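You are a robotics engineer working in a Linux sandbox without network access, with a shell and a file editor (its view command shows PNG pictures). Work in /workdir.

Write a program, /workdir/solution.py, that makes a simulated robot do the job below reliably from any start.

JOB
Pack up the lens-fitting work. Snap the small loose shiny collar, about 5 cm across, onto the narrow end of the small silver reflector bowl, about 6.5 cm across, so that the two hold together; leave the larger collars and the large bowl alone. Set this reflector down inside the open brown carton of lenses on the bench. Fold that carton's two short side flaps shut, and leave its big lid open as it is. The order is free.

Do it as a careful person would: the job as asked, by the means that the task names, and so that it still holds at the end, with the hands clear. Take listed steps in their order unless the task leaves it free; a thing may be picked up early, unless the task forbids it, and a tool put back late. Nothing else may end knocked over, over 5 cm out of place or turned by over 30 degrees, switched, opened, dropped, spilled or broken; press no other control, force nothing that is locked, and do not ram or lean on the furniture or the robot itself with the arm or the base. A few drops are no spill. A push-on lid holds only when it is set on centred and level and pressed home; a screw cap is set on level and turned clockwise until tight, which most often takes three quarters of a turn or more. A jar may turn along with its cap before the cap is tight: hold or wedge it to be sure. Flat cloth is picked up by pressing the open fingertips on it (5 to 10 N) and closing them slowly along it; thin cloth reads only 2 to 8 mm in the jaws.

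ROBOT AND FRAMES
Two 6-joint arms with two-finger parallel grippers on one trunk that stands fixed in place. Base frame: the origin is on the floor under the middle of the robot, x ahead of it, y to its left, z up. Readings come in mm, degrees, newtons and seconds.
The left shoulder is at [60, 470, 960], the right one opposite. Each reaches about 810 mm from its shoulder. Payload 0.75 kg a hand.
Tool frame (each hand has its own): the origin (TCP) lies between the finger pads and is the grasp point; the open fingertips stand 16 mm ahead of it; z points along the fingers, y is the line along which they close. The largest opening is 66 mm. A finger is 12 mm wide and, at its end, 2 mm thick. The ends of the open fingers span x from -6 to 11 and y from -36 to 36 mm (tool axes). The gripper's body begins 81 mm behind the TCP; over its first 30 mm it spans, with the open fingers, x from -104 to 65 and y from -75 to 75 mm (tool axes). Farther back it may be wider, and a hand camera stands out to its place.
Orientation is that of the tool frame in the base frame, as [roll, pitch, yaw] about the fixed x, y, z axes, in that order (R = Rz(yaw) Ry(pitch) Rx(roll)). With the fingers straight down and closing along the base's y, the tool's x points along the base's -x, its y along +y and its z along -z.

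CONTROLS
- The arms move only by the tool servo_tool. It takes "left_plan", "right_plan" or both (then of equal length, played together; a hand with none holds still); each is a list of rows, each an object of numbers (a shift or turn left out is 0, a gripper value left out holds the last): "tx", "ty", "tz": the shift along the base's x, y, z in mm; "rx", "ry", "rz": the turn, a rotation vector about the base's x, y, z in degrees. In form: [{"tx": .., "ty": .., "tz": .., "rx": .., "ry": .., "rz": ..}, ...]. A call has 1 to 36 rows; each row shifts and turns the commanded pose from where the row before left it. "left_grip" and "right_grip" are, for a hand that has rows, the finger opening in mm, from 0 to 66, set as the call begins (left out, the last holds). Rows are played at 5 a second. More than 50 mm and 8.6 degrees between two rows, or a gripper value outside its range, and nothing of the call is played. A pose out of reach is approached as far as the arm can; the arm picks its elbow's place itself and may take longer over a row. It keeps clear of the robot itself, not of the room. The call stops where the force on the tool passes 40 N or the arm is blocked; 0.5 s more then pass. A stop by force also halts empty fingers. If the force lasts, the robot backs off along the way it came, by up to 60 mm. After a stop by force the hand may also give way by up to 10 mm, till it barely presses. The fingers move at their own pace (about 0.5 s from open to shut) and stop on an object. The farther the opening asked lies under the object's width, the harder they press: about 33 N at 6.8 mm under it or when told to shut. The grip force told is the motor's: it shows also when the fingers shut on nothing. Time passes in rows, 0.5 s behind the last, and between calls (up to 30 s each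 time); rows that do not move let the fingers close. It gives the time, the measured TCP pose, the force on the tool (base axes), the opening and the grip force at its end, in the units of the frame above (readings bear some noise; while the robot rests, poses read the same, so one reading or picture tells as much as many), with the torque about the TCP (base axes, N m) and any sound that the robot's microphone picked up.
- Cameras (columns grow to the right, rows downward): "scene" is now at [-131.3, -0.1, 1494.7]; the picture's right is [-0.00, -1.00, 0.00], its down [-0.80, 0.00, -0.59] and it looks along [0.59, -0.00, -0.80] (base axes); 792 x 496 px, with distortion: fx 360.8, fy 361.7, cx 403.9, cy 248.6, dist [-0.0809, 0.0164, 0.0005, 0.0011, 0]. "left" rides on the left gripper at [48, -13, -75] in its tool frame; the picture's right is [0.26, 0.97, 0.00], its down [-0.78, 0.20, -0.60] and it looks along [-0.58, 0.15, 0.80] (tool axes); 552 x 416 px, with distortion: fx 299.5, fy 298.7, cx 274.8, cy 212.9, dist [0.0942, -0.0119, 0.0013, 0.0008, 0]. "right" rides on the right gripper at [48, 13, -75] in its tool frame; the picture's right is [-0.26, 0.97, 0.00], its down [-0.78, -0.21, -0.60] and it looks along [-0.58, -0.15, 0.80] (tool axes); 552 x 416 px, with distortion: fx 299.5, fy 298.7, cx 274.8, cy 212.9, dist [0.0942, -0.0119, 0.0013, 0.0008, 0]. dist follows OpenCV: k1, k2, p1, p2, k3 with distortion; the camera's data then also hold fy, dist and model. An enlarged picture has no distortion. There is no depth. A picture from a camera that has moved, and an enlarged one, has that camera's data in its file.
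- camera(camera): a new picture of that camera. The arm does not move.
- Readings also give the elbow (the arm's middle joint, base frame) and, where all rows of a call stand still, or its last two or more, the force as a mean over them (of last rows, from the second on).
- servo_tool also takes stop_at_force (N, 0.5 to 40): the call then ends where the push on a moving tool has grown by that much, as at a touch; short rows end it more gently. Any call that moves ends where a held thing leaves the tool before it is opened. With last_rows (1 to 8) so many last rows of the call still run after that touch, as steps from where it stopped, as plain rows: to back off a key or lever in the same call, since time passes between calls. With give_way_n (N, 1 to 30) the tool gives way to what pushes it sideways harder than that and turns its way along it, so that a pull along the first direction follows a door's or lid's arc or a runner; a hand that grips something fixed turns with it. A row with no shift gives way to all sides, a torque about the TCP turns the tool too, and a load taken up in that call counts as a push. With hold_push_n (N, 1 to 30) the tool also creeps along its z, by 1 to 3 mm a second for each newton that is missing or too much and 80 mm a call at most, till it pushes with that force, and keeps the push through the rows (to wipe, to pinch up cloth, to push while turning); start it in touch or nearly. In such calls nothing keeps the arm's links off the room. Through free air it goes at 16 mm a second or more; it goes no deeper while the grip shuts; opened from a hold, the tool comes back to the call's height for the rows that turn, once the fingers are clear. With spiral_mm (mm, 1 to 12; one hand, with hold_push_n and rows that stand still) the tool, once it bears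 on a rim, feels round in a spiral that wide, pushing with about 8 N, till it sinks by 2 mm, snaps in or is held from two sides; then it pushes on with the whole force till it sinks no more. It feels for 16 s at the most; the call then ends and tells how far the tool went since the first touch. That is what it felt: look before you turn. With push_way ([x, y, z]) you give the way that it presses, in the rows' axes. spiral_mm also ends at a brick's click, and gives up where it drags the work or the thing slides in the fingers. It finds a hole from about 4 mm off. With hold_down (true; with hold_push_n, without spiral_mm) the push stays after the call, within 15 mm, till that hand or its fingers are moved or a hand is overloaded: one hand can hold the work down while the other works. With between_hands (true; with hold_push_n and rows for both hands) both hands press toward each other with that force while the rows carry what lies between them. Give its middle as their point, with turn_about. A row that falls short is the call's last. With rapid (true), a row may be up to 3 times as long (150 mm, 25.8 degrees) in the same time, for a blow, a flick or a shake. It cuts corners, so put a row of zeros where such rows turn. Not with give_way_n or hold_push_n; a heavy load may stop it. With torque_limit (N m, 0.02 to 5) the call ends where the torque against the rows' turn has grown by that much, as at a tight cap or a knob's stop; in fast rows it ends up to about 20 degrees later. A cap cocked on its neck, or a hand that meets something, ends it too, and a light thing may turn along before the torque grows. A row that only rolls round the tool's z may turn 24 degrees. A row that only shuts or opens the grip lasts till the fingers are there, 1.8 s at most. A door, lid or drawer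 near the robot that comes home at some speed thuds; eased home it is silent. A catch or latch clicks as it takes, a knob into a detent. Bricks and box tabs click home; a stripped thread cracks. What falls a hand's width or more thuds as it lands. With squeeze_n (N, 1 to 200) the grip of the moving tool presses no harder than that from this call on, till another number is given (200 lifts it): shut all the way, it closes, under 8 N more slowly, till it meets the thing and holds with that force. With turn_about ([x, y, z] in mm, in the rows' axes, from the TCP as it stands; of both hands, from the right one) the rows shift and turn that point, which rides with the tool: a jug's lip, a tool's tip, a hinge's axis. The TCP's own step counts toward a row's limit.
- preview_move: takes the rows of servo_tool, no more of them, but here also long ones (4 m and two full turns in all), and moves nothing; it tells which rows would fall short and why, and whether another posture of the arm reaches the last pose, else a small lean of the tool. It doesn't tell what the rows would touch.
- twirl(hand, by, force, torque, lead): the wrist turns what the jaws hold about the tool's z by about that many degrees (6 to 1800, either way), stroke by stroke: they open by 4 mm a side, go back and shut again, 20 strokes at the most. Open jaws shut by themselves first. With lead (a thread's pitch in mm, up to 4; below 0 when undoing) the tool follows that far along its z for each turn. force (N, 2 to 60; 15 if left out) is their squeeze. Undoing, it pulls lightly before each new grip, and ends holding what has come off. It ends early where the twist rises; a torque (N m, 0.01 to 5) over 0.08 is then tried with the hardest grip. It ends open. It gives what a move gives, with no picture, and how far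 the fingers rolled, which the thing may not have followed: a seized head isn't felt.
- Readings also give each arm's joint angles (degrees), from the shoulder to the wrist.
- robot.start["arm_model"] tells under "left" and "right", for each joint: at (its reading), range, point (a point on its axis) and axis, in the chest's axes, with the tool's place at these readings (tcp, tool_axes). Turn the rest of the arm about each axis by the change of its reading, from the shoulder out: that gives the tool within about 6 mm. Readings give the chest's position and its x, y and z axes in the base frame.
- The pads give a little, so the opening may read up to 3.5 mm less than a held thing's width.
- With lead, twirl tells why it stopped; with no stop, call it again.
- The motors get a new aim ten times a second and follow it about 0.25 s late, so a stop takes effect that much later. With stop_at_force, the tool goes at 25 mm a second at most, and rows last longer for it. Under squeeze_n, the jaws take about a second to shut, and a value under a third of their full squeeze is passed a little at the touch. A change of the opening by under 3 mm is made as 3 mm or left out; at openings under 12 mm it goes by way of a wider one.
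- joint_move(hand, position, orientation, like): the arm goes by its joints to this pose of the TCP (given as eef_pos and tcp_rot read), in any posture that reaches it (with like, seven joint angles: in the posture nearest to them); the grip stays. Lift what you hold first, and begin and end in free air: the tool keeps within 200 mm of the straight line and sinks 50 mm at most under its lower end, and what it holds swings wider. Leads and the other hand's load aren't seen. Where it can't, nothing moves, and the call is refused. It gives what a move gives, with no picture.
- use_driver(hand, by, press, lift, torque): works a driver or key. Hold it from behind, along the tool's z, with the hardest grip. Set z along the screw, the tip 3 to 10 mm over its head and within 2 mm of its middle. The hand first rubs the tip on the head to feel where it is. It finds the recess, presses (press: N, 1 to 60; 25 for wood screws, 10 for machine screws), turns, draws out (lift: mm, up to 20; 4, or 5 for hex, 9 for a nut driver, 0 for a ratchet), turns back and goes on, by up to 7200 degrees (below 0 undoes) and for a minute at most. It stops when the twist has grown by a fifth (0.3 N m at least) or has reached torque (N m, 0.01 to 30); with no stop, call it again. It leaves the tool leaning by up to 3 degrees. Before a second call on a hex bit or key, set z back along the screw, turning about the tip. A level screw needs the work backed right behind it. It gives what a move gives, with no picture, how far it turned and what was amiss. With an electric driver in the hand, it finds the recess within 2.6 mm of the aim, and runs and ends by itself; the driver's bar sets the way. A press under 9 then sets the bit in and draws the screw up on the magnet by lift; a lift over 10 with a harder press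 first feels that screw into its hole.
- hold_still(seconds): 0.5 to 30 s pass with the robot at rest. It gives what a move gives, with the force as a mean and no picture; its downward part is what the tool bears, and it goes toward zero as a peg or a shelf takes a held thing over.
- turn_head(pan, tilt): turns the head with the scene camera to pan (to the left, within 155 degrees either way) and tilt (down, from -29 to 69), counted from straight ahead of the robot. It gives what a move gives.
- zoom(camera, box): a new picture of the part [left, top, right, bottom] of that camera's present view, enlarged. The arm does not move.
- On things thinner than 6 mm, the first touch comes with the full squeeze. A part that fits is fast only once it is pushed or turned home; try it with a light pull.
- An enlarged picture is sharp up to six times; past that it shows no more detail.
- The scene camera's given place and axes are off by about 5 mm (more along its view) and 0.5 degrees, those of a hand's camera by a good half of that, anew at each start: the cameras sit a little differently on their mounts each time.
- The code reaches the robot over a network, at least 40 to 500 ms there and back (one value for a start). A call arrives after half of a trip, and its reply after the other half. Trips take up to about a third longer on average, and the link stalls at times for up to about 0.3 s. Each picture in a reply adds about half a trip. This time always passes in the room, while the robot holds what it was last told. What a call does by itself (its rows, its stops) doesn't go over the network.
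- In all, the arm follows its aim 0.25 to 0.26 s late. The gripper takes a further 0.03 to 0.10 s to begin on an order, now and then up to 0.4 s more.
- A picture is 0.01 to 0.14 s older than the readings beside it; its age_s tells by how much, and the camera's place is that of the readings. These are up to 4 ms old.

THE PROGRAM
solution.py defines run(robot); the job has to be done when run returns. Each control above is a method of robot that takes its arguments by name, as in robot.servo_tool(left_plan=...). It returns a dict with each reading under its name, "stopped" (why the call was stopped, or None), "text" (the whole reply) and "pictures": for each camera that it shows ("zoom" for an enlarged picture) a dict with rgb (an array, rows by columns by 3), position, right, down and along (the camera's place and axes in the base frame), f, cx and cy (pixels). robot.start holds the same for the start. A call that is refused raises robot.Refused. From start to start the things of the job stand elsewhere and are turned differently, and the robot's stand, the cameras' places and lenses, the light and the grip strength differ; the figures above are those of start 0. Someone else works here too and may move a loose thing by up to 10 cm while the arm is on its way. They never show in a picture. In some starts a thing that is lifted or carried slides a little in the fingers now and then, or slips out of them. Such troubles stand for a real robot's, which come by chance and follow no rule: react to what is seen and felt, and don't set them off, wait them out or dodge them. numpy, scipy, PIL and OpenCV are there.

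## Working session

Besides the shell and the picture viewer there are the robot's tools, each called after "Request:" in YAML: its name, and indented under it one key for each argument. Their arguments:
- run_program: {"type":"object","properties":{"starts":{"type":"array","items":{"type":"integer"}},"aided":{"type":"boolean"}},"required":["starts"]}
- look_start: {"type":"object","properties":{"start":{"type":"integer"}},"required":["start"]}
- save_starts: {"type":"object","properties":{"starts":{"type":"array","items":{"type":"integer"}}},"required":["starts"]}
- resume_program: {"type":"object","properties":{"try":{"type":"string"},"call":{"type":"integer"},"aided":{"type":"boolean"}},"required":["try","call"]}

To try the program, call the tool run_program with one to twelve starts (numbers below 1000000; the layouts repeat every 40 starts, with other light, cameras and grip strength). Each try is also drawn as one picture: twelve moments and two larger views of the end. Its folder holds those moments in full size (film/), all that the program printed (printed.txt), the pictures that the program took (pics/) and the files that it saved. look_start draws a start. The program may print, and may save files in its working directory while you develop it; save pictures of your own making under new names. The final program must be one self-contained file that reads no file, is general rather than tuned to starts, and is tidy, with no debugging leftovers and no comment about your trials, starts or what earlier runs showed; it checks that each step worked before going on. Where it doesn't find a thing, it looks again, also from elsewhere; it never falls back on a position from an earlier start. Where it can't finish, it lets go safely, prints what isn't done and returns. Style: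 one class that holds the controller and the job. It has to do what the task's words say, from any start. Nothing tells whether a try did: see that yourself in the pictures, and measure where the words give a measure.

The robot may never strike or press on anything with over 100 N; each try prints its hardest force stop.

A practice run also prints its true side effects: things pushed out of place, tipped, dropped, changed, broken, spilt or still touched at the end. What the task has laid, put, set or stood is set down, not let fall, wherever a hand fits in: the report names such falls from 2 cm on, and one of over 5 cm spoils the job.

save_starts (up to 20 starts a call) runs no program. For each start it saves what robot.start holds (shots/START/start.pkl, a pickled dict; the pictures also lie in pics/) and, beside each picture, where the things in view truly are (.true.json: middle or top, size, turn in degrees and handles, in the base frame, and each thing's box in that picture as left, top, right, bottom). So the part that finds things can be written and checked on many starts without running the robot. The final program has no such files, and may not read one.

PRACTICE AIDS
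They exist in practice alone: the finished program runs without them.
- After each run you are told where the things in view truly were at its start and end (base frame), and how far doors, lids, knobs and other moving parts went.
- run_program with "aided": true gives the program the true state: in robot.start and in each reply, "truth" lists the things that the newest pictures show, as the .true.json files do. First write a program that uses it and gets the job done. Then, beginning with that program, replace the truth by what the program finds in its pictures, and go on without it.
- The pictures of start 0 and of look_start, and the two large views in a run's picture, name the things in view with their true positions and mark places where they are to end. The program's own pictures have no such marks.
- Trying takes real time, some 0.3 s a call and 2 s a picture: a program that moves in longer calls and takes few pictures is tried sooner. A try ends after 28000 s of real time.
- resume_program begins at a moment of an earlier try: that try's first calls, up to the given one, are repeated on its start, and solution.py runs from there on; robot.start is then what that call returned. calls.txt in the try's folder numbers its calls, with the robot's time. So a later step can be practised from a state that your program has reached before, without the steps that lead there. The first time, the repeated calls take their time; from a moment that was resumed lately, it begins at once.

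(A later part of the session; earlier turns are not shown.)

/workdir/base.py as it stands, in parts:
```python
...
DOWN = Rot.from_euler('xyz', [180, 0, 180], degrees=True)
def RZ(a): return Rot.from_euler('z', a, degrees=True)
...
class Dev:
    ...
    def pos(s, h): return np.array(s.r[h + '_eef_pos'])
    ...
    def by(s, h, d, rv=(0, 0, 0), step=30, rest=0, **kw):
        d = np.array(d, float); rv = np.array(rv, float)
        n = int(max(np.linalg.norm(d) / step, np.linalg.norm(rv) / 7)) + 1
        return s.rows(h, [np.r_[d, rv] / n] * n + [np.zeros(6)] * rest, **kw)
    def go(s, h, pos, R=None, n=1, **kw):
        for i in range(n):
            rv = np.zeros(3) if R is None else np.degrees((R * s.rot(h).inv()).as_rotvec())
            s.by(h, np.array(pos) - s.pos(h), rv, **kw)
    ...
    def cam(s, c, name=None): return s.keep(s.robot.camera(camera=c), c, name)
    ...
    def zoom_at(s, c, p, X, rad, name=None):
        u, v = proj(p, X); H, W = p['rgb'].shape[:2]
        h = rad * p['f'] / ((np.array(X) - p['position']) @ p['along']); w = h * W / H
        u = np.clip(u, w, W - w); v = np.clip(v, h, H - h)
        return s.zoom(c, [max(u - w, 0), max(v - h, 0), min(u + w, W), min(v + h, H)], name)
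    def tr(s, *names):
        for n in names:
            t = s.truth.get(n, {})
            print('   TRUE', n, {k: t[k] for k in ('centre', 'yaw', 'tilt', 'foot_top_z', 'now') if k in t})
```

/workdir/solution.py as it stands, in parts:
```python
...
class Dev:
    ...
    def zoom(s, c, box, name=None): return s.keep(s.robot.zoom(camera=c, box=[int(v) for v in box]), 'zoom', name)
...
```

View /workdir/v/a.png

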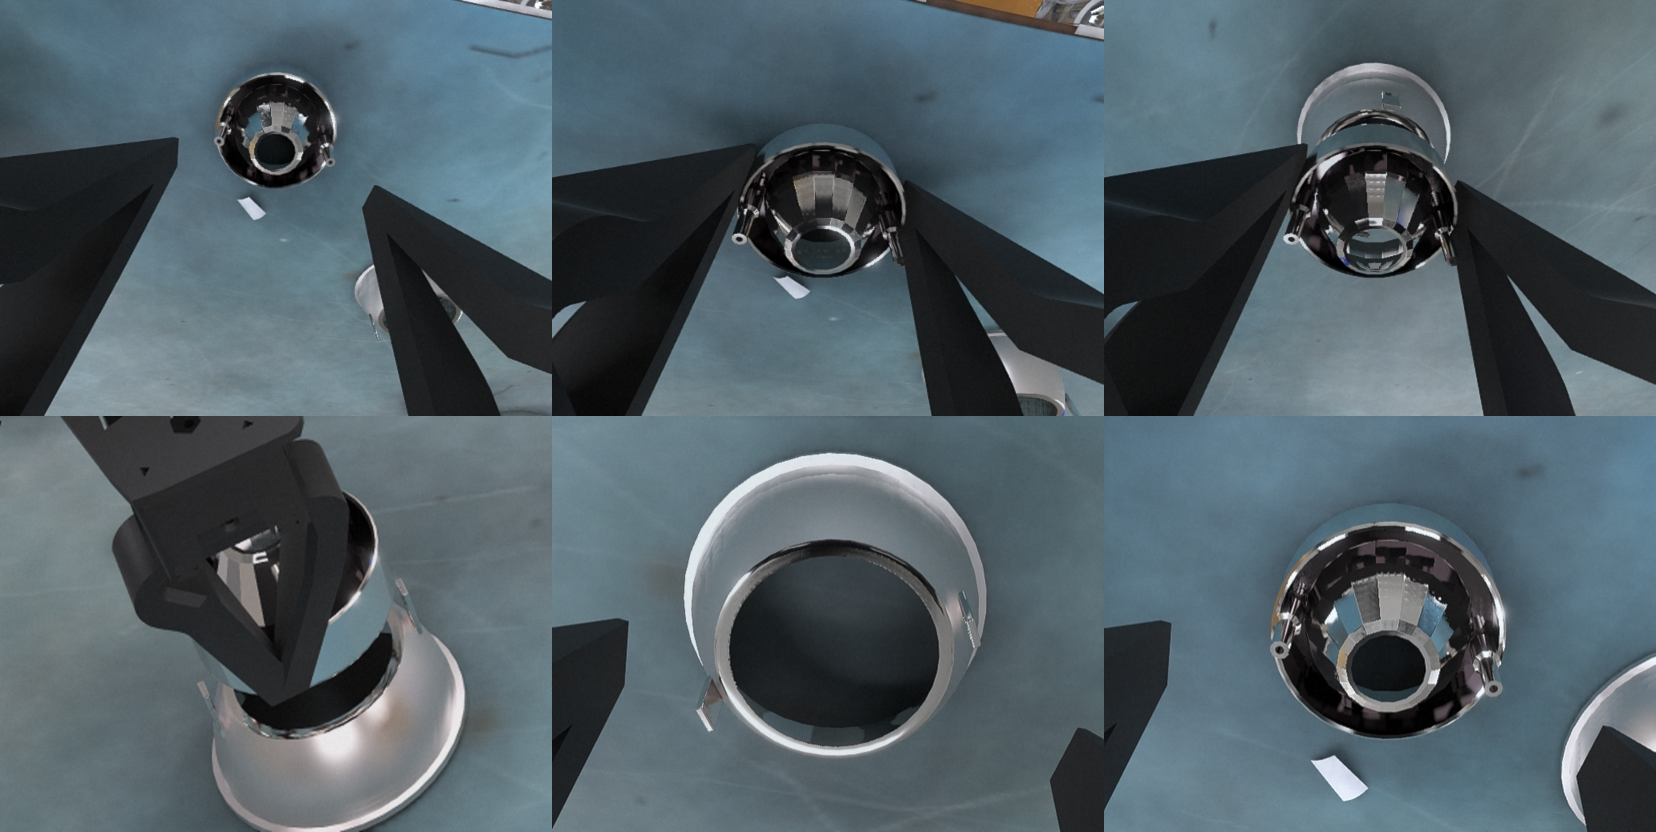

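```bash
cd /workdir && cat > exp8.py <<'E'
def run(robot):
    d = Dev(robot); h = 'left'
    d.cam(h); B = np.array(d.truth['reflector bowl']['centre']); yaw = d.truth['reflector bowl']['yaw']
    R = RZ((yaw + 90) % 180 - 90) * DOWN
    d.go(h, [B[0], B[1], 870], R)
    for z in (845, 832, 824, 818):
        d.cam(h)
        B = np.array(d.truth['reflector bowl']['centre']); C = np.array(d.truth['reflector collar']['centre'])
        P = d.pos(h) + B - C; P[2] = z
        d.go(h, P, R, rest=2)
    d.sp = d.cam('scene')
    def look(n=None):
        d.cam(h, n); d.tr('reflector collar', 'reflector bowl')
        if n: d.zoom_at('scene', d.sp, B + [0, 0, 10], 45, n + 's')
    look('a')
    for k in range(3):
        B = np.array(d.truth['reflector bowl']['centre']); C = np.array(d.truth['reflector collar']['centre'])
        e = np.clip(B - C, -2, 2) * .7
        d.by(h, [e[0], e[1], -4], step=2, rest=1); look()
    for k in range(5):
        d.by(h, [0, 0, -8], step=2, rest=1); look('b%d' % k if k in (0, 2, 4) else None)
        if d.r['stopped']: break
    d.by(h, [0, 0, 110], step=10, tag='lift')
    look('d')
E
cat base.py exp8.py > solution.py; sed -n 1,20p runs/007_start4/calls.txt | cut -c1-150
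```

```text
1 2.5 s servo_tool
2 2.9 s camera
3 4.3 s servo_tool
4 5.5 s servo_tool
5 5.8 s camera
6 7.0 s servo_tool
7 7.4 s camera
8 8.7 s servo_tool
9 11.3 s servo_tool
10 11.7 s camera
11 12.9 s servo_tool
12 14.8 s servo_tool
13 15.1 s camera
14 17.0 s servo_tool
15 17.3 s camera
16 19.3 s servo_tool
17 23.9 s servo_tool
18 25.0 s servo_tool
19 28.6 s servo_tool
20 29.7 s servo_tool
```

Request:
resume_program:
  try: "007_start4"
  call: 14
  aided: true

```text
start 4: the program ran to its end; ended at 55 s after 35 calls; force stops 1, the hardest at 40 N; side effects: bowl/cap is still touched; picture: runs/012_start4/film.png
truly, at the start (base frame, mm): reflector bowl middle [555.0, 371.0, 776.0], turned -59.0 degrees; lens carton top [462.0, -68.0, 764.0], turned -90.0 degrees; right dust flap middle [428.0, -255.0, 870.0], turned to 196.1 degrees (shut 0.0, open 190.0); left dust flap middle [495.0, 121.0, 869.0], turned to 193.4 degrees (shut 0.0, open 190.0); lens carton lid middle [330.0, -44.0, 819.0], turned to 232.2 degrees (shut 0.0, open 190.0); reflector collar middle [460.0, 260.0, 774.0], turned -90.0 degrees; tuck flap middle [263.0, -33.0, 754.0], turned to 38.0 degrees (shut 0.0, open 100.0); lens carton middle [462.0, -68.0, 820.0], turned -100.0 degrees; tissue paper middle [434.0, -50.0, 786.0], its own corners [[410.0, -20.0, 779.0], [407.0, -75.0, 792.0], [457.0, -77.0, 796.0], [460.0, -22.0, 780.0]], 100% lying open; lens middle [465.0, -94.0, 792.0], turned -88.0 degrees; tissue paper middle [470.0, -110.0, 793.0], its own corners [[427.0, -94.0, 793.0], [444.0, -148.0, 792.0], [512.0, -126.0, 791.0], [495.0, -72.0, 793.0]], 100% lying open; lens middle [465.0, -95.0, 789.0], turned -33.0 degrees; lens middle [463.0, -96.0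, 787.0], turned -14.0 degrees; lens middle [463.0, -96.0, 784.0], turned -63.0 degrees; lens middle [464.0, -96.0, 781.0], turned -71.0 degrees; tissue paper middle [510.0, 256.0, 762.0], its own corners [[501.0, 253.0, 764.0], [506.0, 247.0, 760.0], [519.0, 258.0, 760.0], [513.0, 265.0, 760.0]], 100% lying open
truly, at the end (base frame, mm): reflector bowl middle [559.0, 369.0, 870.0], turned -61.0 degrees; lens carton top [462.0, -68.0, 764.0], turned -90.0 degrees; right dust flap middle [428.0, -255.0, 870.0], turned to 196.1 degrees (shut 0.0, open 190.0); left dust flap middle [495.0, 121.0, 869.0], turned to 193.4 degrees (shut 0.0, open 190.0); reflector collar middle [559.0, 369.0, 893.0], turned -149.0 degrees; tissue paper middle [510.0, 256.0, 762.0], its own corners [[501.0, 253.0, 764.0], [506.0, 247.0, 760.0], [519.0, 258.0, 760.0], [513.0, 265.0, 760.0]], 100% lying open; large reflector collar middle [712.0, 483.0, 780.0], turned -28.0 degrees; large reflector collar middle [568.0, 602.0, 780.0], turned -22.0 degrees; lens carton lid middle [330.0, -44.0, 819.0], turned to 232.2 degrees (shut 0.0, open 190.0); large reflector collar middle [738.0, 572.0, 780.0], turned -42.0 degrees; large reflector bowl middle [632.0, 678.0, 782.0], turned -42.0 degrees; tuck flap middle [263.0, -33.0, 754.0], turned to 38.0 degrees (shut 0.0, open 100.0); lens carton middle [462.0, -68.0, 820.0], turned -100.0 degrees; tissue paper middle [434.0, -50.0, 786.0], its own corners [[410.0, -20.0, 779.0], [407.0, -75.0, 792.0], [457.0, -77.0, 796.0], [460.0, -22.0, 780.0]], 100% lying open; tissue paper middle [470.0, -110.0, 793.0], its own corners [[427.0, -94.0, 793.0], [444.0, -148.0, 792.0], [512.0, -126.0, 791.0], [495.0, -72.0, 793.0]], 100% lying open; tissue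 paper middle [470.0, -160.0, 790.0], its own corners [[425.0, -136.0, 798.0], [431.0, -182.0, 770.0], [515.0, -185.0, 785.0], [509.0, -129.0, 788.0]], 92% lying open
truly, parts that move: right dust flap turns from 0 (shut) to 190 (open) degrees: 196.1 at the start, 196.1 to 196.1 on the way, 196.1 at the end; left dust flap turns from 0 (shut) to 190 (open) degrees: 193.4 at the start, 193.4 to 193.4 on the way, 193.4 at the end; lens carton lid turns from 0 (shut) to 190 (open) degrees: 232.2 at the start, 232.2 to 232.2 on the way, 232.2 at the end; tuck flap turns from 0 (shut) to 100 (open) degrees: 38 at the start, 38 to 38 on the way, 38 at the end
_top_z': [793.0, 822.0]}
   TRUE reflector bowl {'centre': [555.0, 371.0, 776.0], 'yaw': -59.0, 'tilt': 0, 'foot_top_z': [760.0, 793.0]}
 l 35.8 [552.0, 375.7, 805.4] [179.9, 0.0, 121.3] F [-4.3, 0.0, 3.8] op 50.8 33.0  
   TRUE reflector collar {'centre': [554.0, 370.0, 803.0], 'yaw': -149.0, 'tilt': 1, 'foot_top_z': [788.0, 817.0]}
   TRUE reflector bowl {'centre': [555.0, 371.0, 776.0], 'yaw': -59.0, 'tilt': 0, 'foot_top_z': [760.0, 793.0]}
 l 38.4 [553.3, 375.6, 802.5] [179.6, 0.2, 121.3] F [-1.2, 1.6, 11.6] op 50.8 32.6  
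   TRUE reflector collar {'centre': [555.0, 370.0, 800.0], 'yaw': -149.0, 'tilt': 1, 'foot_top_z': [786.0, 815.0]}
   TRUE reflector bowl {'centre': [555.0, 370.0, 776.0], 'yaw': -58.0, 'tilt': 0, 'foot_top_z': [760.0, 793.0]}
 l 41.5 [554.9, 375.4, 801.6] [179.2, 0.6, 121.2] F [-9.6, 1.2, 19.7] op 50.8 33.4  {'heard': 'snap'}
   TRUE reflector collar {'centre': [557.0, 370.0, 800.0], 'yaw': -149.0, 'tilt': 1, 'foot_top_z': [785.0, 814.0]}
   TRUE reflector bowl {'centre': [557.0, 370.0, 776.0], 'yaw': -58.0, 'tilt': 0, 'foot_top_z': [760.0, 793.0]}
 l 44.1 [555.9, 374.7, 801.1] [179.1, 0.9, 120.7] F [-4.6, 1.5, 26.3] op 50.8 32.7  
   TRUE reflector collar {'centre': [558.0, 369.0, 800.0], 'yaw': -149.0, 'tilt': 1, 'foot_top_z': [785.0, 814.0]}
   TRUE reflector bowl {'centre': [558.0, 369.0, 776.0], 'yaw': -60.0, 'tilt': 0, 'foot_top_z': [760.0, 793.0]}
 l 47.1 [557.7, 374.0, 800.8] [178.7, 1.3, 120.7] F [-12.5, 2.1, 35.1] op 50.8 33.1  
   TRUE reflector collar {'centre': [560.0, 368.0, 799.0], 'yaw': -149.0, 'tilt': 1, 'foot_top_z': [785.0, 814.0]}
   TRUE reflector bowl {'centre': [559.0, 368.0, 776.0], 'yaw': -61.0, 'tilt': 0, 'foot_top_z': [760.0, 793.0]}
 l 49.3 [557.7, 373.7, 801.0] [178.6, 1.4, 120.6] F [2.3, -0.2, 5.0] op 50.8 32.7 stopped in row 4 (left hand): the force on the tool passed its limit at 40 N (the readings are from after the stop); the commanded pose is now the measured one 
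   TRUE reflector collar {'centre': [560.0, 368.0, 799.0], 'yaw': -149.0, 'tilt': 1, 'foot_top_z': [785.0, 814.0]}
   TRUE reflector bowl {'centre': [560.0, 368.0, 777.0], 'yaw': -61.0, 'tilt': 1, 'foot_top_z': [760.0, 794.0]}
lift l 53.6 [556.5, 374.4, 894.0] [179.9, 0.2, 120.8] F [-1.1, 0.0, -9.7] op 50.8 32.8  
   TRUE reflector collar {'centre': [559.0, 369.0, 892.0], 'yaw': -149.0, 'tilt': 1, 'foot_top_z': [878.0, 907.0]}
   TRUE reflector bowl {'centre': [559.0, 369.0, 870.0], 'yaw': -61.0, 'tilt': 1, 'foot_top_z': [853.0, 887.0]}
```

```bash
cd /workdir
ls shots/0 shots/0/pics; python3 - <<'E'
import json
t=json.load(open('/workdir/shots/0/pics/000_right.true.json'))
print(str(t)[:1500])
E
grep -v "^ *>" runs/010_start4/printed.txt | cut -c1-170 | sed -n 8,50p
```

```text
shots/0:
pics
start.pkl

shots/0/pics:
000_left.json
000_left.png
000_left.true.json
000_right.json
000_right.png
000_right.true.json
000_scene.json
000_scene.png
000_scene.true.json
{'time_s': 0.0, 'things': [{'name': 'reflector bowl', 'centre': [622.0, 203.0, 776.0], 'size': [69.0, 66.0, 33.0], 'yaw': 97.0, 'tilt': 0, 'foot_top_z': [760.0, 793.0]}, {'name': 'lens carton', 'top': [462.0, -68.0, 764.0], 'size': [288.0, 156.0], 'yaw': -90.0}, {'name': 'right dust flap', 'centre': [428.0, -255.0, 870.0], 'handles': [[423.0, -290.0, 860.0]], 'moves': 'turns', 'axis': [0.98, -0.17, 0.0], 'pivot': [356.0, -200.0, 882.0], 'now': 196.1, 'shut_open': [0.0, 190.0], 'box': [150, 125, 251, 249]}, {'name': 'left dust flap', 'centre': [495.0, 121.0, 869.0], 'handles': [[502.0, 157.0, 860.0]], 'moves': 'turns', 'axis': [-0.98, 0.17, 0.0], 'pivot': [408.0, 94.0, 879.0], 'now': 193.4, 'shut_open': [0.0, 190.0]}, {'name': 'lens carton lid', 'centre': [330.0, -44.0, 819.0], 'handles': [[285.0, -37.0, 761.0]], 'moves':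 'turns', 'axis': [-0.17, -0.98, 0.01], 'pivot': [405.0, 94.0, 882.0], 'now': 232.2, 'shut_open': [0.0, 190.0], 'box': [228, -14, 577, 122]}, {'name': 'lens', 'centre': [405.0, -134.0, 790.0], 'size': [45.0, 45.0, 3.0], 'yaw': -83.0, 'tilt': 1, 'foot_top_z': [788.0, 792.0], 'box': [287, 119, 324, 137]}, {'name': 'lens', 'centre': [407.0, -134.0, 787.0], 'size': [45.0, 45.0, 3.0], 'yaw': -76.0, 'tilt': 1, 'foot_top_z': [785.0, 789.0], 'box': [287, 118, 321, 137]}, {'name': 'lens', 'centre': [407.0, -135.0, 784.0], 'size': [45.0, 45.0, 3.0], 'yaw': -87.0, 'tilt': 1, 'foot_top_z': [782.0, 786.0], 'box': [288, 119, 323, 136]}, {'name': 'lens', 'centre': [389.0, -1
 r 23.0 [298.4, -297.7, 995.2] [179.6, 43.9, -139.9] F [8.4, 6.5, 2.7] op 0.0 25.6  
 r 24.5 [363.5, -326.7, 952.9] [-178.2, 50.8, -133.8] F [-2.6, 1.2, 2.8] op 0.0 26.1  
 r 26.1 [365.5, -326.7, 842.9] [179.9, 50.3, -135.5] F [2.6, 0.1, 6.6] op 0.0 25.9  
 r 27.4 [367.8, -276.8, 845.8] [178.4, 49.5, -136.9] F [-9.7, -8.0, 4.7] op 0.0 25.9  
   TRUE right dust flap {'centre': [429.0, -242.0, 871.0], 'now': 196.1}
 r 29.3 [370.7, -273.9, 870.1] [179.1, 48.3, -135.3] F [-1.4, -5.0, -11.4] op 0.0 25.7  
 r 30.6 [375.2, -272.7, 904.3] [-179.3, 50.3, -135.6] F [1.9, -3.4, -9.5] op 0.0 25.8  
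 r 31.6 [373.0, -267.1, 923.6] [-180.0, 49.8, -139.1] F [2.7, -3.1, -6.1] op 0.0 25.5  
   TRUE right dust flap {'centre': [436.0, -232.0, 905.0], 'now': 147.0}
   TRUE lens carton {'centre': [462.0, -68.0, 820.0], 'yaw': -100.0, 'tilt': 1, 'foot_top_z': [760.0, 881.0]}
 r 33.2 [373.6, -265.1, 926.6] [179.7, 48.9, -139.9] F [3.3, -3.3, -4.0] op 0.0 26.3  
 r 34.4 [373.9, -261.5, 930.2] [179.6, 48.0, -140.7] F [-0.1, -4.1, -0.5] op 0.0 26.0  
 r 35.7 [374.5, -259.7, 932.2] [-179.5, 47.4, -140.1] F [-1.8, -0.8, -1.4] op 0.0 25.8  
   TRUE right dust flap {'centre': [439.0, -227.0, 911.0], 'now': 137.4}
   TRUE lens carton {'centre': [462.0, -68.0, 820.0], 'yaw': -100.0, 'tilt': 1, 'foot_top_z': [760.0, 881.0]}
 r 37.3 [375.1, -257.7, 934.3] [179.8, 47.2, -141.0] F [-2.4, -3.6, -1.9] op 0.0 26.2  
 r 38.5 [376.2, -255.3, 937.1] [179.9, 47.0, -141.3] F [-5.1, -5.3, -0.5] op 0.0 25.4  
 r 39.6 [378.1, -253.1, 940.6] [-179.8, 46.7, -141.8] F [-9.3, -4.8, -1.6] op 0.0 25.9  
 r 41.9 [400.2, -149.4, 912.0] [-179.6, 9.6, -157.1] F [-9.8, -10.7, -1.2] op 0.0 25.6  
 r 43.0 [399.4, -142.6, 902.0] [-179.8, 5.9, -159.5] F [-11.6, -10.4, -1.4] op 0.0 26.0  
   TRUE right dust flap {'centre': [451.0, -154.0, 883.0], 'now': 1.5}
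   TRUE lens carton {'centre': [470.0, -50.0, 820.0], 'yaw': -100.0, 'tilt': 0, 'foot_top_z': [760.0, 881.0]}
 r 44.6 [400.4, -145.8, 899.6] [179.8, 5.5, -159.7] F [10.3, 13.6, 6.5] op 0.0 25.5  {'heard': 'thud'}
   TRUE right dust flap {'centre': [451.0, -155.0, 881.0], 'now': -0.0}
 r 46.7 [402.1, -156.9, 982.8] [-179.3, 3.8, -159.7] F [0.7, 1.5, -7.9] op 0.0 26.2  
   TRUE right dust flap {'centre': [451.0, -155.0, 881.0], 'now': -0.0}
   TRUE right dust flap {'centre': [451.0, -155.0, 881.0], 'now': -0.0}
   TRUE lens carton {'centre': [470.0, -50.0, 821.0], 'yaw': -100.0, 'tilt': 0, 'foot_top_z': [761.0, 880.0]}
 r 55.0 [391.3, -182.6, 949.0] [179.4, 22.9, -152.1] F [11.0, 9.8, -1.7] op 0.0 25.7  
 r 56.3 [395.3, -163.9, 935.0] [179.7, 16.3, -155.3] F [-9.6, -10.9, -2.8] op 0.0 25.3  
 r 57.6 [397.3, -152.2, 908.6] [-179.7, 7.9, -158.1] F [-9.9, -10.6, -1.2] op 0.0 25.8  
 r 58.6 [398.3, -152.9, 899.7] [179.4, 6.3, -159.9] F [-19.6, -14.3, 22.0] op 0.0 25.9  
   TRUE right dust flap {'centre': [452.0, -154.0, 881.0], 'now': -0.0}
 r 60.8 [402.4, -156.2, 960.0] [-178.5, 1.8, -160.7] F [0.9, 1.6, -7.8] op 0.0 25.4  
   TRUE right dust flap {'centre': [452.0, -154.0, 881.0], 'now': -0.0}
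   TRUE right dust flap {'centre': [452.0, -154.0, 881.0], 'now': -0.0}
   TRUE lens carton {'centre': [470.0, -50.0, 821.0], 'yaw': -100.0, 'tilt': 0, 'foot_top_z': [761.0, 880.0]}
 r 69.3 [393.1, -182.1, 950.0] [179.4, 22.4, -152.2] F [11.9, 9.2, 0.0] op 0.0 25.9  
 r 70.6 [396.3, -164.6, 936.0] [179.8, 16.1, -155.3] F [-8.7, -9.8, -2.2] op 0.0 25.8  
 r 71.8 [397.4, -152.2, 907.7] [-179.8, 8.2, -158.3] F [-10.2, -10.5, -1.7] op 0.0 25.9  
 r 73.3 [398.6, -153.0, 900.1] [178.6, 8.3, -159.2] F [-6.3, -7.8, -2.7] op 0.0 0.1 stopped in row 2 (right hand): the force on the tool passed its limit at 54 N (the rea
   TRUE right dust flap {'centre': [453.0, -153.0, 881.0], 'now': -0.0}
 r 75.6 [396.7, -165.2, 984.7] [-179.3, 3.6, -160.1] F [0.9, 2.0, -8.5] op 0.0 0.0  
```

```bash
cd /workdir && cat > camerr.py <<'E'
import json,pickle,numpy as np,cv2
from scipy.spatial.transform import Rotation as Rot
from scipy.optimize import least_squares
np.set_printoptions(precision=1,suppress=True,linewidth=160)
for s in range(0,40):
    S=pickle.load(open(f'shots/{s}/start.pkl','rb'));out=[]
    for c in('left','right','scene'):
        p=S['pictures'][c];T=json.load(open(f'shots/{s}/pics/000_{c}.true.json'))['things'];H,W=p['rgb'].shape[:2]
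        X=[];U=[]
        for t in T:
            if 'box' in t and 'size' in t and 'centre' in t and max(t['size'])<110 and 'tissue' not in t['name']:
                b=t['box']
                if b[0]>0 and b[1]>0 and b[2]<W and b[3]<H: X.append(t['centre']);U.append([(b[0]+b[2])/2,(b[1]+b[3])/2])
        if len(X)<2: out.append(c[0]+' -');continue
        X=np.array(X);U=np.array(U);K=np.array([[p['f'],0,p['cx']],[0,p['fy'],p['cy']],[0,0,1]])
        R0=np.array([p['right'],p['down'],p['along']])
        def res(v):
            R=R0@Rot.from_rotvec(v,degrees=True).as_matrix().T
            q=cv2.projectPoints((X-p['position'])@R.T,np.zeros(3),np.zeros(3),K,p['dist'])[0][:,0]
            return np.r_[(q-U).ravel(),v*.3]
        r=least_squares(res,np.zeros(3));out.append('%s n%2d %s res %.1f'%(c[0],len(X),r.x,np.abs(r.fun[:-3]).mean()))
    print(s,' | '.join(out))
E
python3 camerr.py
```

```text
0 l - | r n11 [ 2.9  0.3 -0.4] res 1.3 | s -
1 l - | r n 8 [3.2 0.3 3.8] res 1.0 | s -
2 l - | r n 9 [-0.1 -1.   1.7] res 0.6 | s -
3 l - | r n 2 [-2.4 -0.6 -2. ] res 0.7 | s -
4 l n 7 [-0.9 -0.2 -3.3] res 2.4 | r - | s n 2 [-0.1 -0.6  0.1] res 0.4
5 l - | r n 2 [-0.6 -0.3 -0.6] res 0.4 | s -
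6 l - | r n 3 [ 0.3 -1.8  0.1] res 0.4 | s -
7 l - | r n 9 [ 2.3  1.2 -1.7] res 0.9 | s -
8 l - | r n 5 [ 1.2 -0.1  0.3] res 0.3 | s -
9 l n 5 [ 1.1  0.6 -0. ] res 3.0 | r n 9 [2.4 1.8 4.5] res 0.9 | s n 2 [-0.5  0.   0.5] res 0.2
10 l n 3 [-0.5  1.1 -1.2] res 2.0 | r n 5 [0.6 2.7 0.8] res 0.7 | s n 2 [ 1.2 -0.3 -0.9] res 0.6
11 l - | r n10 [-2.1 -0.  -4.4] res 0.6 | s -
12 l - | r n11 [ 5.1 -0.2 -6.5] res 3.5 | s -
13 l - | r n 9 [-1.6 -2.4 -3.5] res 1.9 | s -
14 l - | r - | s -
15 l n 6 [ 0.4 -1.6  1. ] res 3.1 | r - | s n 2 [-0.3 -0.3 -0.3] res 0.3
16 l n 9 [-2.2  3.6  1.3] res 2.6 | r n10 [1.3 1.1 1.3] res 1.4 | s -
17 l - | r n 2 [ 0.6 -3.8  0.8] res 0.6 | s -
18 l n 2 [ 3.8  0.8 -8.2] res 1.0 | r n 3 [2.7 3.  3.8] res 0.9 | s n 2 [ 4.6  1.3 -6. ] res 0.6
19 l n 2 [-0.6  0.8 -3.1] res 1.4 | r n 9 [0.7 2.5 0.8] res 1.4 | s n 2 [-1.  -0.4  0.9] res 0.3
20 l - | r n 2 [1.7 4.3 1. ] res 0.7 | s -
21 l - | r n10 [ 2.8  2.4 -2.2] res 1.3 | s -
22 l - | r n 2 [1.3 1.3 1. ] res 0.1 | s -
23 l - | r - | s n 2 [-0.5 -0.1  0.4] res 0.1
24 l - | r n 2 [3.9 2.1 3.2] res 0.5 | s -
25 l - | r n 3 [-0.3  2.6 -0.4] res 0.4 | s -
26 l - | r - | s -
27 l - | r n 2 [1.2 2.5 1.2] res 0.4 | s -
28 l - | r - | s -
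29 l - | r n 3 [-0.8  2.   3.4] res 1.6 | s -
30 l - | r n 2 [ 0.3  0.1 -0. ] res 0.4 | s -
31 l - | r - | s -
32 l - | r n 2 [ 1.9 -1.8 -1.6] res 2.7 | s -
33 l - | r n 6 [2.5 2.3 1.5] res 0.9 | s -
34 l - | r n 3 [0.8 1.6 1.1] res 0.4 | s -
35 l - | r n10 [ 6.8  1.3 -7.6] res 2.0 | s -
36 l - | r n10 [ 3.5  1.1 -0.2] res 1.4 | s -
37 l n 5 [ 0.4  0.8 -2.3] res 1.3 | r n 9 [0.  1.4 2.5] res 1.5 | s -
38 l - | r n 3 [-2.3  1.5 -2.5] res 0.4 | s -
39 l n 2 [-0.3 -1.1 -1.7] res 0.1 | r - | s n 2 [ 1.   0.1 -0.1] res 0.3
```

```bash
cd /workdir
python3 armfit.py runs/009_start4/arm.pkl runs/009_start9/arm.pkl
```

```text
runs/009_start4/arm.pkl left fk err [-0.19 -0.36 -0.44]
 j 0 deg/Nm -0.17 off 0.11 res 0.22 tau+ -0.16(0.25) tau- 0.15(0.67) e+ 0.22(0.32) e- 0.15(0.17)
 j 1 deg/Nm 0.20 off -0.29 res 1.01 tau+ 2.49(0.98) tau- -0.69(0.85) e+ 0.91(0.31) e- -1.43(0.47)
 j 2 deg/Nm -0.09 off -1.14 res 0.60 tau+ -5.22(1.46) tau- 6.20(1.29) e+ -0.65(0.67) e- -1.69(0.54)
 j 3 deg/Nm -0.91 off -0.46 res 0.54 tau+ -0.14(0.14) tau- 0.09(0.17) e+ -0.40(0.37) e- -0.58(0.68)
 j 4 deg/Nm 0.03 off 0.52 res 0.58 tau+ 4.61(1.03) tau- -2.62(3.10) e+ 0.69(0.52) e- 0.31(0.65)
 j 5 deg/Nm 2.57 off 0.10 res 0.33 tau+ -0.01(0.04) tau- 0.02(0.03) e+ 0.11(0.37) e- 0.04(0.32)
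runs/009_start4/arm.pkl right fk err [0.19 0.12 0.2 ]
 j 0 deg/Nm -0.14 off 0.47 res 0.42 tau+ -0.22(0.23) tau- 0.43(0.61) e+ 0.66(0.17) e- 0.29(0.49)
 j 1 deg/Nm -1.50 off 5.54 res 9.96 tau+ 1.67(1.15) tau- -0.26(1.04) e+ 5.42(6.80) e- 0.25(1.43)
 j 2 deg/Nm 0.22 off -12.07 res 20.15 tau+ -4.26(1.59) tau- 4.42(1.95) e+ -10.28(14.98) e- -17.37(28.84)
 j 3 deg/Nm 0.81 off -2.24 res 1.14 tau+ -0.10(0.21) tau- 0.01(0.17) e+ -1.96(1.47) e- -2.59(0.80)
 j 4 deg/Nm -0.06 off 6.23 res 10.65 tau+ 2.67(1.63) tau- -1.83(2.72) e+ 10.82(16.63) e- 2.93(2.19)
 j 5 deg/Nm -2.51 off 1.29 res 0.88 tau+ -0.05(0.04) tau- 0.03(0.02) e+ 1.79(1.63) e- 1.12(0.47)
runs/009_start9/arm.pkl left fk err [-0.31 -0.15  0.05]
 j 0 deg/Nm -0.07 off 0.18 res 0.25 tau+ -0.20(0.48) tau- 0.36(0.38) e+ 0.13(0.18) e- 0.14(0.27)
 j 1 deg/Nm 0.12 off -0.31 res 1.13 tau+ 2.24(0.83) tau- -0.15(1.19) e+ 1.05(0.43) e- -1.28(0.39)
 j 2 deg/Nm -0.12 off -1.34 res 0.94 tau+ -5.17(1.27) tau- 5.02(1.76) e+ -1.03(1.09) e- -2.05(0.88)
 j 3 deg/Nm -0.39 off -0.37 res 0.56 tau+ -0.06(0.13) tau- 0.05(0.13) e+ -0.39(0.56) e- -0.08(0.51)
 j 4 deg/Nm 0.10 off 0.61 res 0.74 tau+ 2.80(2.57) tau- -2.72(2.65) e+ 0.94(0.77) e- 0.23(0.67)
 j 5 deg/Nm -0.98 off 0.28 res 0.40 tau+ -0.01(0.04) tau- 0.03(0.03) e+ 0.05(0.30) e- 0.32(0.49)
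runs/009_start9/arm.pkl right fk err [ 0.14 -0.19 -0.27]
 j 0 deg/Nm 0.16 off -1.10 res 1.59 tau+ -0.42(0.36) tau- 0.24(0.29) e+ -1.10(1.52) e- -0.80(1.76)
 j 1 deg/Nm -2.33 off 7.18 res 18.06 tau+ 1.27(1.84) tau- 0.51(1.18) e+ 13.03(30.74) e- 0.94(3.79)
 j 2 deg/Nm 0.24 off -12.63 res 36.90 tau+ -3.12(2.30) tau- 4.02(2.77) e+ -10.11(23.81) e- -22.67(59.49)
 j 3 deg/Nm -3.38 off 1.22 res 1.93 tau+ -0.10(0.18) tau- 0.04(0.14) e+ 1.17(1.99) e- 1.87(2.22)
 j 4 deg/Nm -0.19 off 6.77 res 19.41 tau+ 1.89(2.83) tau- -2.00(2.23) e+ 10.71(30.02) e- 4.17(10.64)
 j 5 deg/Nm -13.62 off -3.15 res 4.97 tau+ -0.04(0.03) tau- 0.03(0.02) e+ -2.46(4.38) e- -3.46(5.44)
```

```bash
cd /workdir && cat > core.py <<'E'
import numpy as np
import cv2
from scipy.ndimage import gaussian_filter, map_coordinates
from scipy.optimize import least_squares
from scipy.spatial.transform import Rotation as Rot

UP = np.array([0.0, 0.0, 1.0])
SHOULDER = {'left': np.array([60.0, 470.0, 960.0]), 'right': np.array([60.0, -470.0, 960.0])}
UPPER_ARM, FOREARM, WRIST_TO_TCP = 306.0, 300.0, 200.0
JOINT_PLAY = np.radians([1.9, 0.8])
TIP_AHEAD = 16.0
BENCH = 760.0
RIM = 881.0
HINGE = 148.0


def tool(heading, lean):
    return Rot.from_euler('ZYX', [heading, -lean, 0], degrees=True) * Rot.from_euler('y', 180, degrees=True)


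def heading_of(rot):
    across = rot.apply([0, 1, 0])
    return np.degrees(np.arctan2(-across[0], across[1]))


def posture(hand, pos, rot):
    wrist = pos - rot.apply([0, 0, WRIST_TO_TCP]) - SHOULDER[hand]
    out = np.hypot(*wrist[:2])
    span = min(np.linalg.norm(wrist), UPPER_ARM + FOREARM - 1)
    lift = np.arctan2(wrist[2], out) + np.arccos((UPPER_ARM**2 + span**2 - FOREARM**2) / (2 * UPPER_ARM * span))
    bend = -np.arccos((span**2 - UPPER_ARM**2 - FOREARM**2) / (2 * UPPER_ARM * FOREARM))
    radial = np.array([wrist[0], wrist[1], 0]) / out
    elbow = SHOULDER[hand] + UPPER_ARM * (radial * np.cos(lift) + UP * np.sin(lift))
    return np.array([lift, bend]), radial, elbow


class Packer:
    def __init__(self, robot):
        self.robot = robot
        self.state = robot.start
        self.slack = {hand: np.zeros(2) for hand in SHOULDER}
        self.skew = {hand: Rot.identity() for hand in SHOULDER}
        self.shift = {hand: np.zeros(3) for hand in SHOULDER}

    def reading(self, hand):
        return (np.array(self.state[hand + '_eef_pos'], float),
                Rot.from_euler('xyz', self.state[hand + '_tcp_rot'], degrees=True))

    def pose(self, hand):
        pos, rot = self.reading(hand)
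        return pos + self.shift[hand], self.skew[hand] * rot

    def play(self, hand, shift, turn=(0, 0, 0), pace=30.0, rest=1, **options):
        count = min(int(max(np.linalg.norm(shift) / pace, np.linalg.norm(turn) / 7)) + 1, 36 - rest)
        row = dict(zip(('tx', 'ty', 'tz', 'rx', 'ry', 'rz'), (np.r_[shift, turn] / count).tolist()))
        self.state = self.robot.servo_tool(**{hand + '_plan': [row] * count + [{'tx': 0.0}] * rest}, **options)
        return self.state

    def step(self, hand, pos, rot, pace=30.0):
        pos, rot = pos - self.shift[hand], self.skew[hand].inv() * rot
        here, now = self.reading(hand)
        goal, radial, elbow = posture(hand, pos, rot)
        need = goal - posture(hand, here, now)[0]
        extra = (np.sign(need) * JOINT_PLAY / 2 - self.slack[hand]) * np.minimum(np.abs(need) / np.radians(0.15), 1)
        axis = np.cross(radial, UP)
        shift = pos - here + np.cross(axis, extra[0] * (pos - SHOULDER[hand]) + extra[1] * (pos - elbow))
        turn = (Rot.from_rotvec(axis * extra.sum()) * rot * now.inv()).as_rotvec(degrees=True)
        self.play(hand, shift, turn, pace)
        missed = goal - posture(hand, *self.reading(hand))[0]
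        self.slack[hand] = np.clip(self.slack[hand] + extra + missed, -JOINT_PLAY / 2, JOINT_PLAY / 2)
        if self.state['stopped']:
            self.slack[hand][:] = 0
        return not self.state['stopped']

    def move(self, hand, pos, rot, within=3.0, pace=30.0):
        for _ in range(5):
            if not self.step(hand, pos, rot, pace):
                return False
            here, now = self.pose(hand)
            if np.linalg.norm(here - pos) < within and np.degrees((now * rot.inv()).magnitude()) < max(within / 2, 0.8):
                return True
        return False

    def grip(self, hand, opening, **options):
        self.play(hand, np.zeros(3), rest=4, **{hand + '_grip': float(opening)}, **options)
        return self.state[hand + '_opening']

    def park(self, hand):
        here, now = self.pose(hand)
        if here[2] < 980:
            self.move(hand, np.r_[here[:2], 1000], now, within=25)
        self.move(hand, np.array([240, 420 * np.sign(SHOULDER[hand][1]), 1080.0]), tool(0, 0), within=25)

    def at(self, u, v, z):
        x, y, yaw = self.carton
        return Rot.from_euler('z', yaw, degrees=True).apply([u, v, 0]) + [x, y, z]

    def fold(self, hand):
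        side = np.sign(SHOULDER[hand][1])
        heading = self.carton[2] + (0 if side > 0 else 90)

        def stance(angle, radius):
            rot = tool(heading, np.interp(angle, [0, 180], [35, 62]))
            tip = self.at(-45, side * (HINGE - radius * np.cos(np.radians(angle))), RIM + radius * np.sin(np.radians(angle)))
            return tip - rot.apply([0, 0, TIP_AHEAD]), rot

        under, rot = stance(222, 64)
        outside = under - 62 * Rot.from_euler('z', heading, degrees=True).apply([1, 0, 0])
        self.grip(hand, 0, squeeze_n=5)
        self.move(hand, np.r_[outside[:2], 960], rot, within=10)
        self.move(hand, outside, rot, within=5)
        self.move(hand, under, rot, within=5)
        for angle in range(200, 10, -20):
            self.step(hand, *stance(angle, 58))
            self.trace(hand, angle)
        for k in range(8):
            self.play(hand, -4 * UP, rest=0)
            self.trace(hand, 'press')
        here, now = self.pose(hand)
        self.move(hand, here + 80 * UP, now, within=15)
        self.trace(hand, 'up')
E
cat > dev.py <<'E'

import pickle
class Spy:
    """dev only: remembers truth, saves pictures"""
    def __init__(s, robot):
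        s._r = robot; s.start = robot.start; s.Refused = robot.Refused; s.truth = {}; s.n = 0; s.last = {}; s.note(robot.start)
    def note(s, r):
        for t in r.get('truth', []):
            if 'top' in t or t['name'] in ('lens', 'tissue paper'): continue
            s.truth[t['name']] = t
        if 'left_eef_pos' in r: s.last = {k: v for k, v in r.items() if k not in ('pictures', 'text', 'truth')}
    def __getattr__(s, name):
        def call(**kw):
            r = getattr(s._r, name)(**kw); s.note(r); s.n += 1
            if r.get('stopped'): print('  #%d STOP' % s.n, r['stopped'][:90])
            if r.get('heard'): print('  #%d heard' % s.n, r['heard'])
            return r
        return call
    def save(s, p, name):
        p = dict(p); p['read'] = s.last; p['truth'] = dict(s.truth); pickle.dump(p, open(name + '.pkl', 'wb'))
    def tr(s, *names):
        return ' '.join('%s %s' % (n.split()[-1] if 'flap' not in n else n[0], [s.truth.get(n, {}).get(k) for k in (('now',) if 'flap' in n else ('centre', 'yaw', 'tilt'))]) for n in names)
def proj(p, X):
    d = np.array(X, float) - p['position']; z = d @ p['along']
    return np.stack([p['cx'] + p['f'] * (d @ p['right']) / z, p['cy'] + p['f'] * (d @ p['down']) / z], -1)
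def zoom_at(robot, c, p, X, rad, name):
    u, v = proj(p, X); H, W = p['rgb'].shape[:2]
    h = min(rad * p['f'] / ((np.array(X) - p['position']) @ p['along']), H / 2); w = h * W / H
    u = np.clip(u, w, W - w); v = np.clip(v, h, H - h)
    robot.save(robot.zoom(camera=c, box=[int(t) for t in (max(u - w, 0), max(v - h, 0), min(u + w, W), min(v + h, H))])['pictures']['zoom'], name)
np.set_printoptions(precision=1, suppress=True, linewidth=160)
E
cat > exp9.py <<'E'
def run(robot):
    robot = Spy(robot); P = Packer(robot)
    def trace(hand, tag):
        s = ''
        if tag in (160, 100, 60, 20, 'up'):
            robot.camera(camera=hand); s = robot.tr(hand + ' dust flap')
        if s or tag == 'press': print(hand[0], tag, P.pose(hand)[0], P.state[hand + '_contact_force'], 'q6', P.state[hand + '_joint angles'][5], s)
    P.trace = trace
    P.park('left'); P.park('right')
    P.state = robot.turn_head(pan=8, tilt=50)
    sp = robot.camera(camera='scene')['pictures']['scene']; robot.save(sp, 'scene0')
    O = np.array(robot.truth['lens carton lid']['centre']) + [132, -24, 0]; P.carton = (O[0], O[1], -10)
    zoom_at(robot, 'scene', sp, P.at(0, 0, 850), 200, 'carton0')
    P.fold('left'); P.park('left')
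    sp = robot.camera(camera='scene')['pictures']['scene']; robot.save(sp, 'scene1')
    zoom_at(robot, 'scene', sp, P.at(0, 0, 850), 200, 'carton1')
    zoom_at(robot, 'scene', sp, P.at(60, 380, 770), 200, 'bench')
    P.grip('left', 66)
    for nm, key in (('reflector bowl', 'b'), ('reflector collar', 'c')):
        X = np.array(robot.truth[nm]['centre']); zoom_at(robot, 'scene', sp, X, 45, key + 'head')
    for nm, key in (('reflector bowl', 'b'), ('reflector collar', 'c')):
        X = np.array(robot.truth[nm]['centre']); d = X - SHOULDER['left']; hd = np.degrees(np.arctan2(d[1], d[0]))
        lean = np.degrees(np.arcsin(np.clip((np.hypot(*d[:2]) - 550) / 200, 0, .8)))
        near = np.linalg.norm(X[:2] - P.at(0, 150, 0)[:2]) < 150
        for k, (z, le, dh) in enumerate(((900, lean, 0), (850, lean, 0), (825, max(lean, 25), -25))):
            if near and k == 2: z = 850
            if k == 0: P.move('left', np.r_[X[:2], 960], tool(hd, lean), within=20)
            R = tool(hd + dh, le); T = np.r_[X[:2], z]
            if le > 10: T[:2] -= (z - 790) * .5 * d[:2] / np.hypot(*d[:2])
            P.move('left', T, R)
            robot.save(robot.camera(camera='left')['pictures']['left'], key + str(k))
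        P.move('left', np.r_[X[:2], 960], tool(hd, lean), within=20)
    P.park('left')
    P.fold('right'); P.park('right')
    sp = robot.camera(camera='scene')['pictures']['scene']; robot.save(sp, 'scene2')
    zoom_at(robot, 'scene', sp, P.at(0, 0, 850), 200, 'carton2')
    print(robot.tr('left dust flap', 'right dust flap', 'lens carton'))
    robot.turn_head(pan=150, tilt=0)
E
cat core.py dev.py exp9.py > solution.py; python3 -c "
exec(open('solution.py').read())
print(tool(0,0).as_euler('xyz',degrees=True), tool(20,30).apply([0,0,1]), heading_of(tool(20,30)))"
```

```text
[180.   0. 180.] [ 0.5  0.2 -0.9] 20.0
```

Request:
run_program:
  starts: [2]
  aided: true

```text
start 2: the program ran to its end; ended at 116 s after 103 calls; force stops 0; side effects: none; picture: runs/013_start2/film.png
truly, at the start (base frame, mm): reflector bowl middle [563.0, 169.0, 776.0], turned -139.0 degrees; lens carton top [412.0, -118.0, 764.0], turned -90.0 degrees; right dust flap middle [378.0, -305.0, 870.0], turned to 196.1 degrees (shut 0.0, open 190.0); left dust flap middle [445.0, 71.0, 869.0], turned to 193.4 degrees (shut 0.0, open 190.0); lens carton lid middle [280.0, -94.0, 819.0], turned to 232.2 degrees (shut 0.0, open 190.0); electric screwdriver middle [476.0, -455.0, 1085.0], turned -60.0 degrees; lens middle [383.0, 10.0, 777.0], turned -22.0 degrees; lens middle [355.0, -184.0, 790.0], turned -83.0 degrees; lens middle [382.0, 9.0, 774.0], turned -54.0 degrees; lens middle [357.0, -184.0, 787.0], turned -76.0 degrees; lens middle [385.0, 9.0, 771.0], turned -63.0 degrees; lens middle [357.0, -185.0, 784.0], turned -87.0 degrees; lens middle [385.0, 10.0, 768.0], turned -42.0 degrees; lens carton middle [412.0, -117.0, 820.0], turned -100.0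 degrees; lens middle [355.0, -183.0, 781.0], turned -23.0 degrees; lens middle [365.0, -135.0, 787.0], turned -73.0 degrees
truly, at the end (base frame, mm): reflector bowl middle [563.0, 169.0, 776.0], turned -139.0 degrees; right dust flap middle [399.0, -204.0, 881.0], turned to -0.0 degrees (shut 0.0, open 190.0); left dust flap middle [444.0, 4.0, 880.0], turned to -0.0 degrees (shut 0.0, open 190.0); electric screwdriver middle [476.0, -455.0, 1085.0], turned -60.0 degrees; tissue paper middle [414.0, -365.0, 762.0], its own corners [[374.0, -346.0, 762.0], [395.0, -405.0, 762.0], [453.0, -383.0, 762.0], [432.0, -325.0, 762.0]], 100% lying open; lens middle [362.0, -164.0, 790.0], turned -85.0 degrees; tissue paper middle [428.0, -201.0, 793.0], its own corners [[394.0, -170.0, 800.0], [384.0, -220.0, 788.0], [462.0, -231.0, 778.0], [472.0, -184.0, 799.0]], 95% lying open; lens middle [364.0, -165.0, 787.0], turned -78.0 degrees; tissue paper middle [425.0, -194.0, 790.0], its own corners [[381.0, -169.0, 798.0], [386.0, -215.0, 770.0], [470.0, -221.0, 785.0], [465.0, -165.0, 789.0]], 93% lying open; reflector collar middle [410.0, 210.0, 774.0], turned -90.0 degrees; tissue paper middle [426.0, -144.0, 793.0], its own corners [[384.0, -127.0, 792.0], [400.0, -181.0, 792.0], [469.0, -161.0, 791.0], [453.0, -107.0, 793.0]], 100% lying open; lens carton lid middle [292.0, -72.0, 818.0], turned to 233.6 degrees (shut 0.0, open 190.0)
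truly, parts that move: right dust flap turns from 0 (shut) to 190 (open) degrees: 196.1 at the start, -0 to 197.4 on the way, -0 at the end; left dust flap turns from 0 (shut) to 190 (open) degrees: 193.4 at the start, -0 to 193.4 on the way, -0 at the end; lens carton lid turns from 0 (shut) to 190 (open) degrees: 232.2 at the start, 232.2 to 233.6 on the way, 233.6 at the end; right torque collar turns from 0 (shut) to 200 (open) degrees: 60 at the start, 60 to 60 on the way, 60 at the end; right driver bit turns from 0 (shut) to 360 (open) degrees: -0 at the start, -0 to -0 on the way, -0 at the end; right direction switch slides from 0 (shut) to 10 (open) mm: -0 at the start, -0 to -0 on the way, -0 at the end; tuck flap turns from 0 (shut) to 100 (open) degrees: 38.2 at the start, 38.2 to 38.3 on the way, 38.3 at the end
l 160 [389.1  90.9 910.7] [-2.2, 0.1, -9.1] q6 45.1 l [130.5]
l 100 [383.9  45.4 951.8] [-4.3, 14.6, -0.7] q6 47.7 l [90.0]
l 60 [377.9   5.7 943.6] [-6.7, 16.6, -1.2] q6 52.2 l [56.2]
l 20 [373.5 -20.3 912.3] [-7.3, 18.6, -0.7] q6 54.6 l [11.1]
l press [373.8 -20.3 910.7] [-2.8, 3.0, 5.2] q6 54.7 
l press [374.3 -21.3 907.5] [-0.4, 0.3, 4.5] q6 54.2 
l press [374.4 -21.6 904.2] [0.9, -3.7, 6.7] q6 53.8 
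  #29 heard thud
l press [374.8 -22.  901.7] [-0.2, -3.3, 6.4] q6 53.4 
l press [375.1 -22.3 901.6] [-0.7, -2.4, 9.1] q6 53.2 
l press [375.8 -22.9 901.5] [-1.3, -0.3, 12.2] q6 52.9 
l press [376.  -23.2 901.1] [-2.3, -5.6, 18.0] q6 52.5 
l press [376.1 -23.3 900.7] [-3.2, -3.2, 20.0] q6 52.3 
l up [376.9 -24.  979.7] [-1.0, -1.0, -8.6] q6 62.0 l [-0.0]
r 160 [ 333.6 -324.   911.5] [-1.2, -2.8, -11.2] q6 62.7 r [158.4]
r 100 [ 340.2 -277.4  948.5] [1.3, -2.2, -8.3] q6 53.0 r [115.0]
r 60 [ 348.2 -238.7  942.4] [-11.2, -5.7, 1.0] q6 45.3 r [74.1]
r 20 [ 351.5 -211.3  913.1] [-9.6, -7.2, 1.5] q6 38.2 r [18.7]
r press [ 352.2 -210.1  910.9] [-5.3, -3.8, 4.0] q6 37.8 
r press [ 352.7 -208.9  909. ] [-2.0, -1.7, 5.3] q6 37.7 
r press [ 354.1 -208.2  905.8] [0.4, -0.1, 6.5] q6 37.2 
  #92 heard thud
r press [ 354.1 -208.2  903. ] [0.9, 0.0, 6.9] q6 36.8 
r press [ 354.5 -207.7  902.5] [-1.5, -3.0, 14.0] q6 36.5 
r press [ 354.8 -207.6  902.3] [-4.3, -6.1, 19.2] q6 36.2 
r press [ 355.8 -206.7  902.6] [-8.3, -9.7, 23.4] q6 35.9 
r press [ 357.3 -205.9  902.4] [-10.2, -10.2, 28.5] q6 35.6 
r up [ 358.7 -204.7  982.3] [1.9, 3.2, -8.8] q6 46.1 r [-0.0]
l [-0.0] r [-0.0] carton [[422.0, -101.0, 820.0], -102.0, 0]
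```

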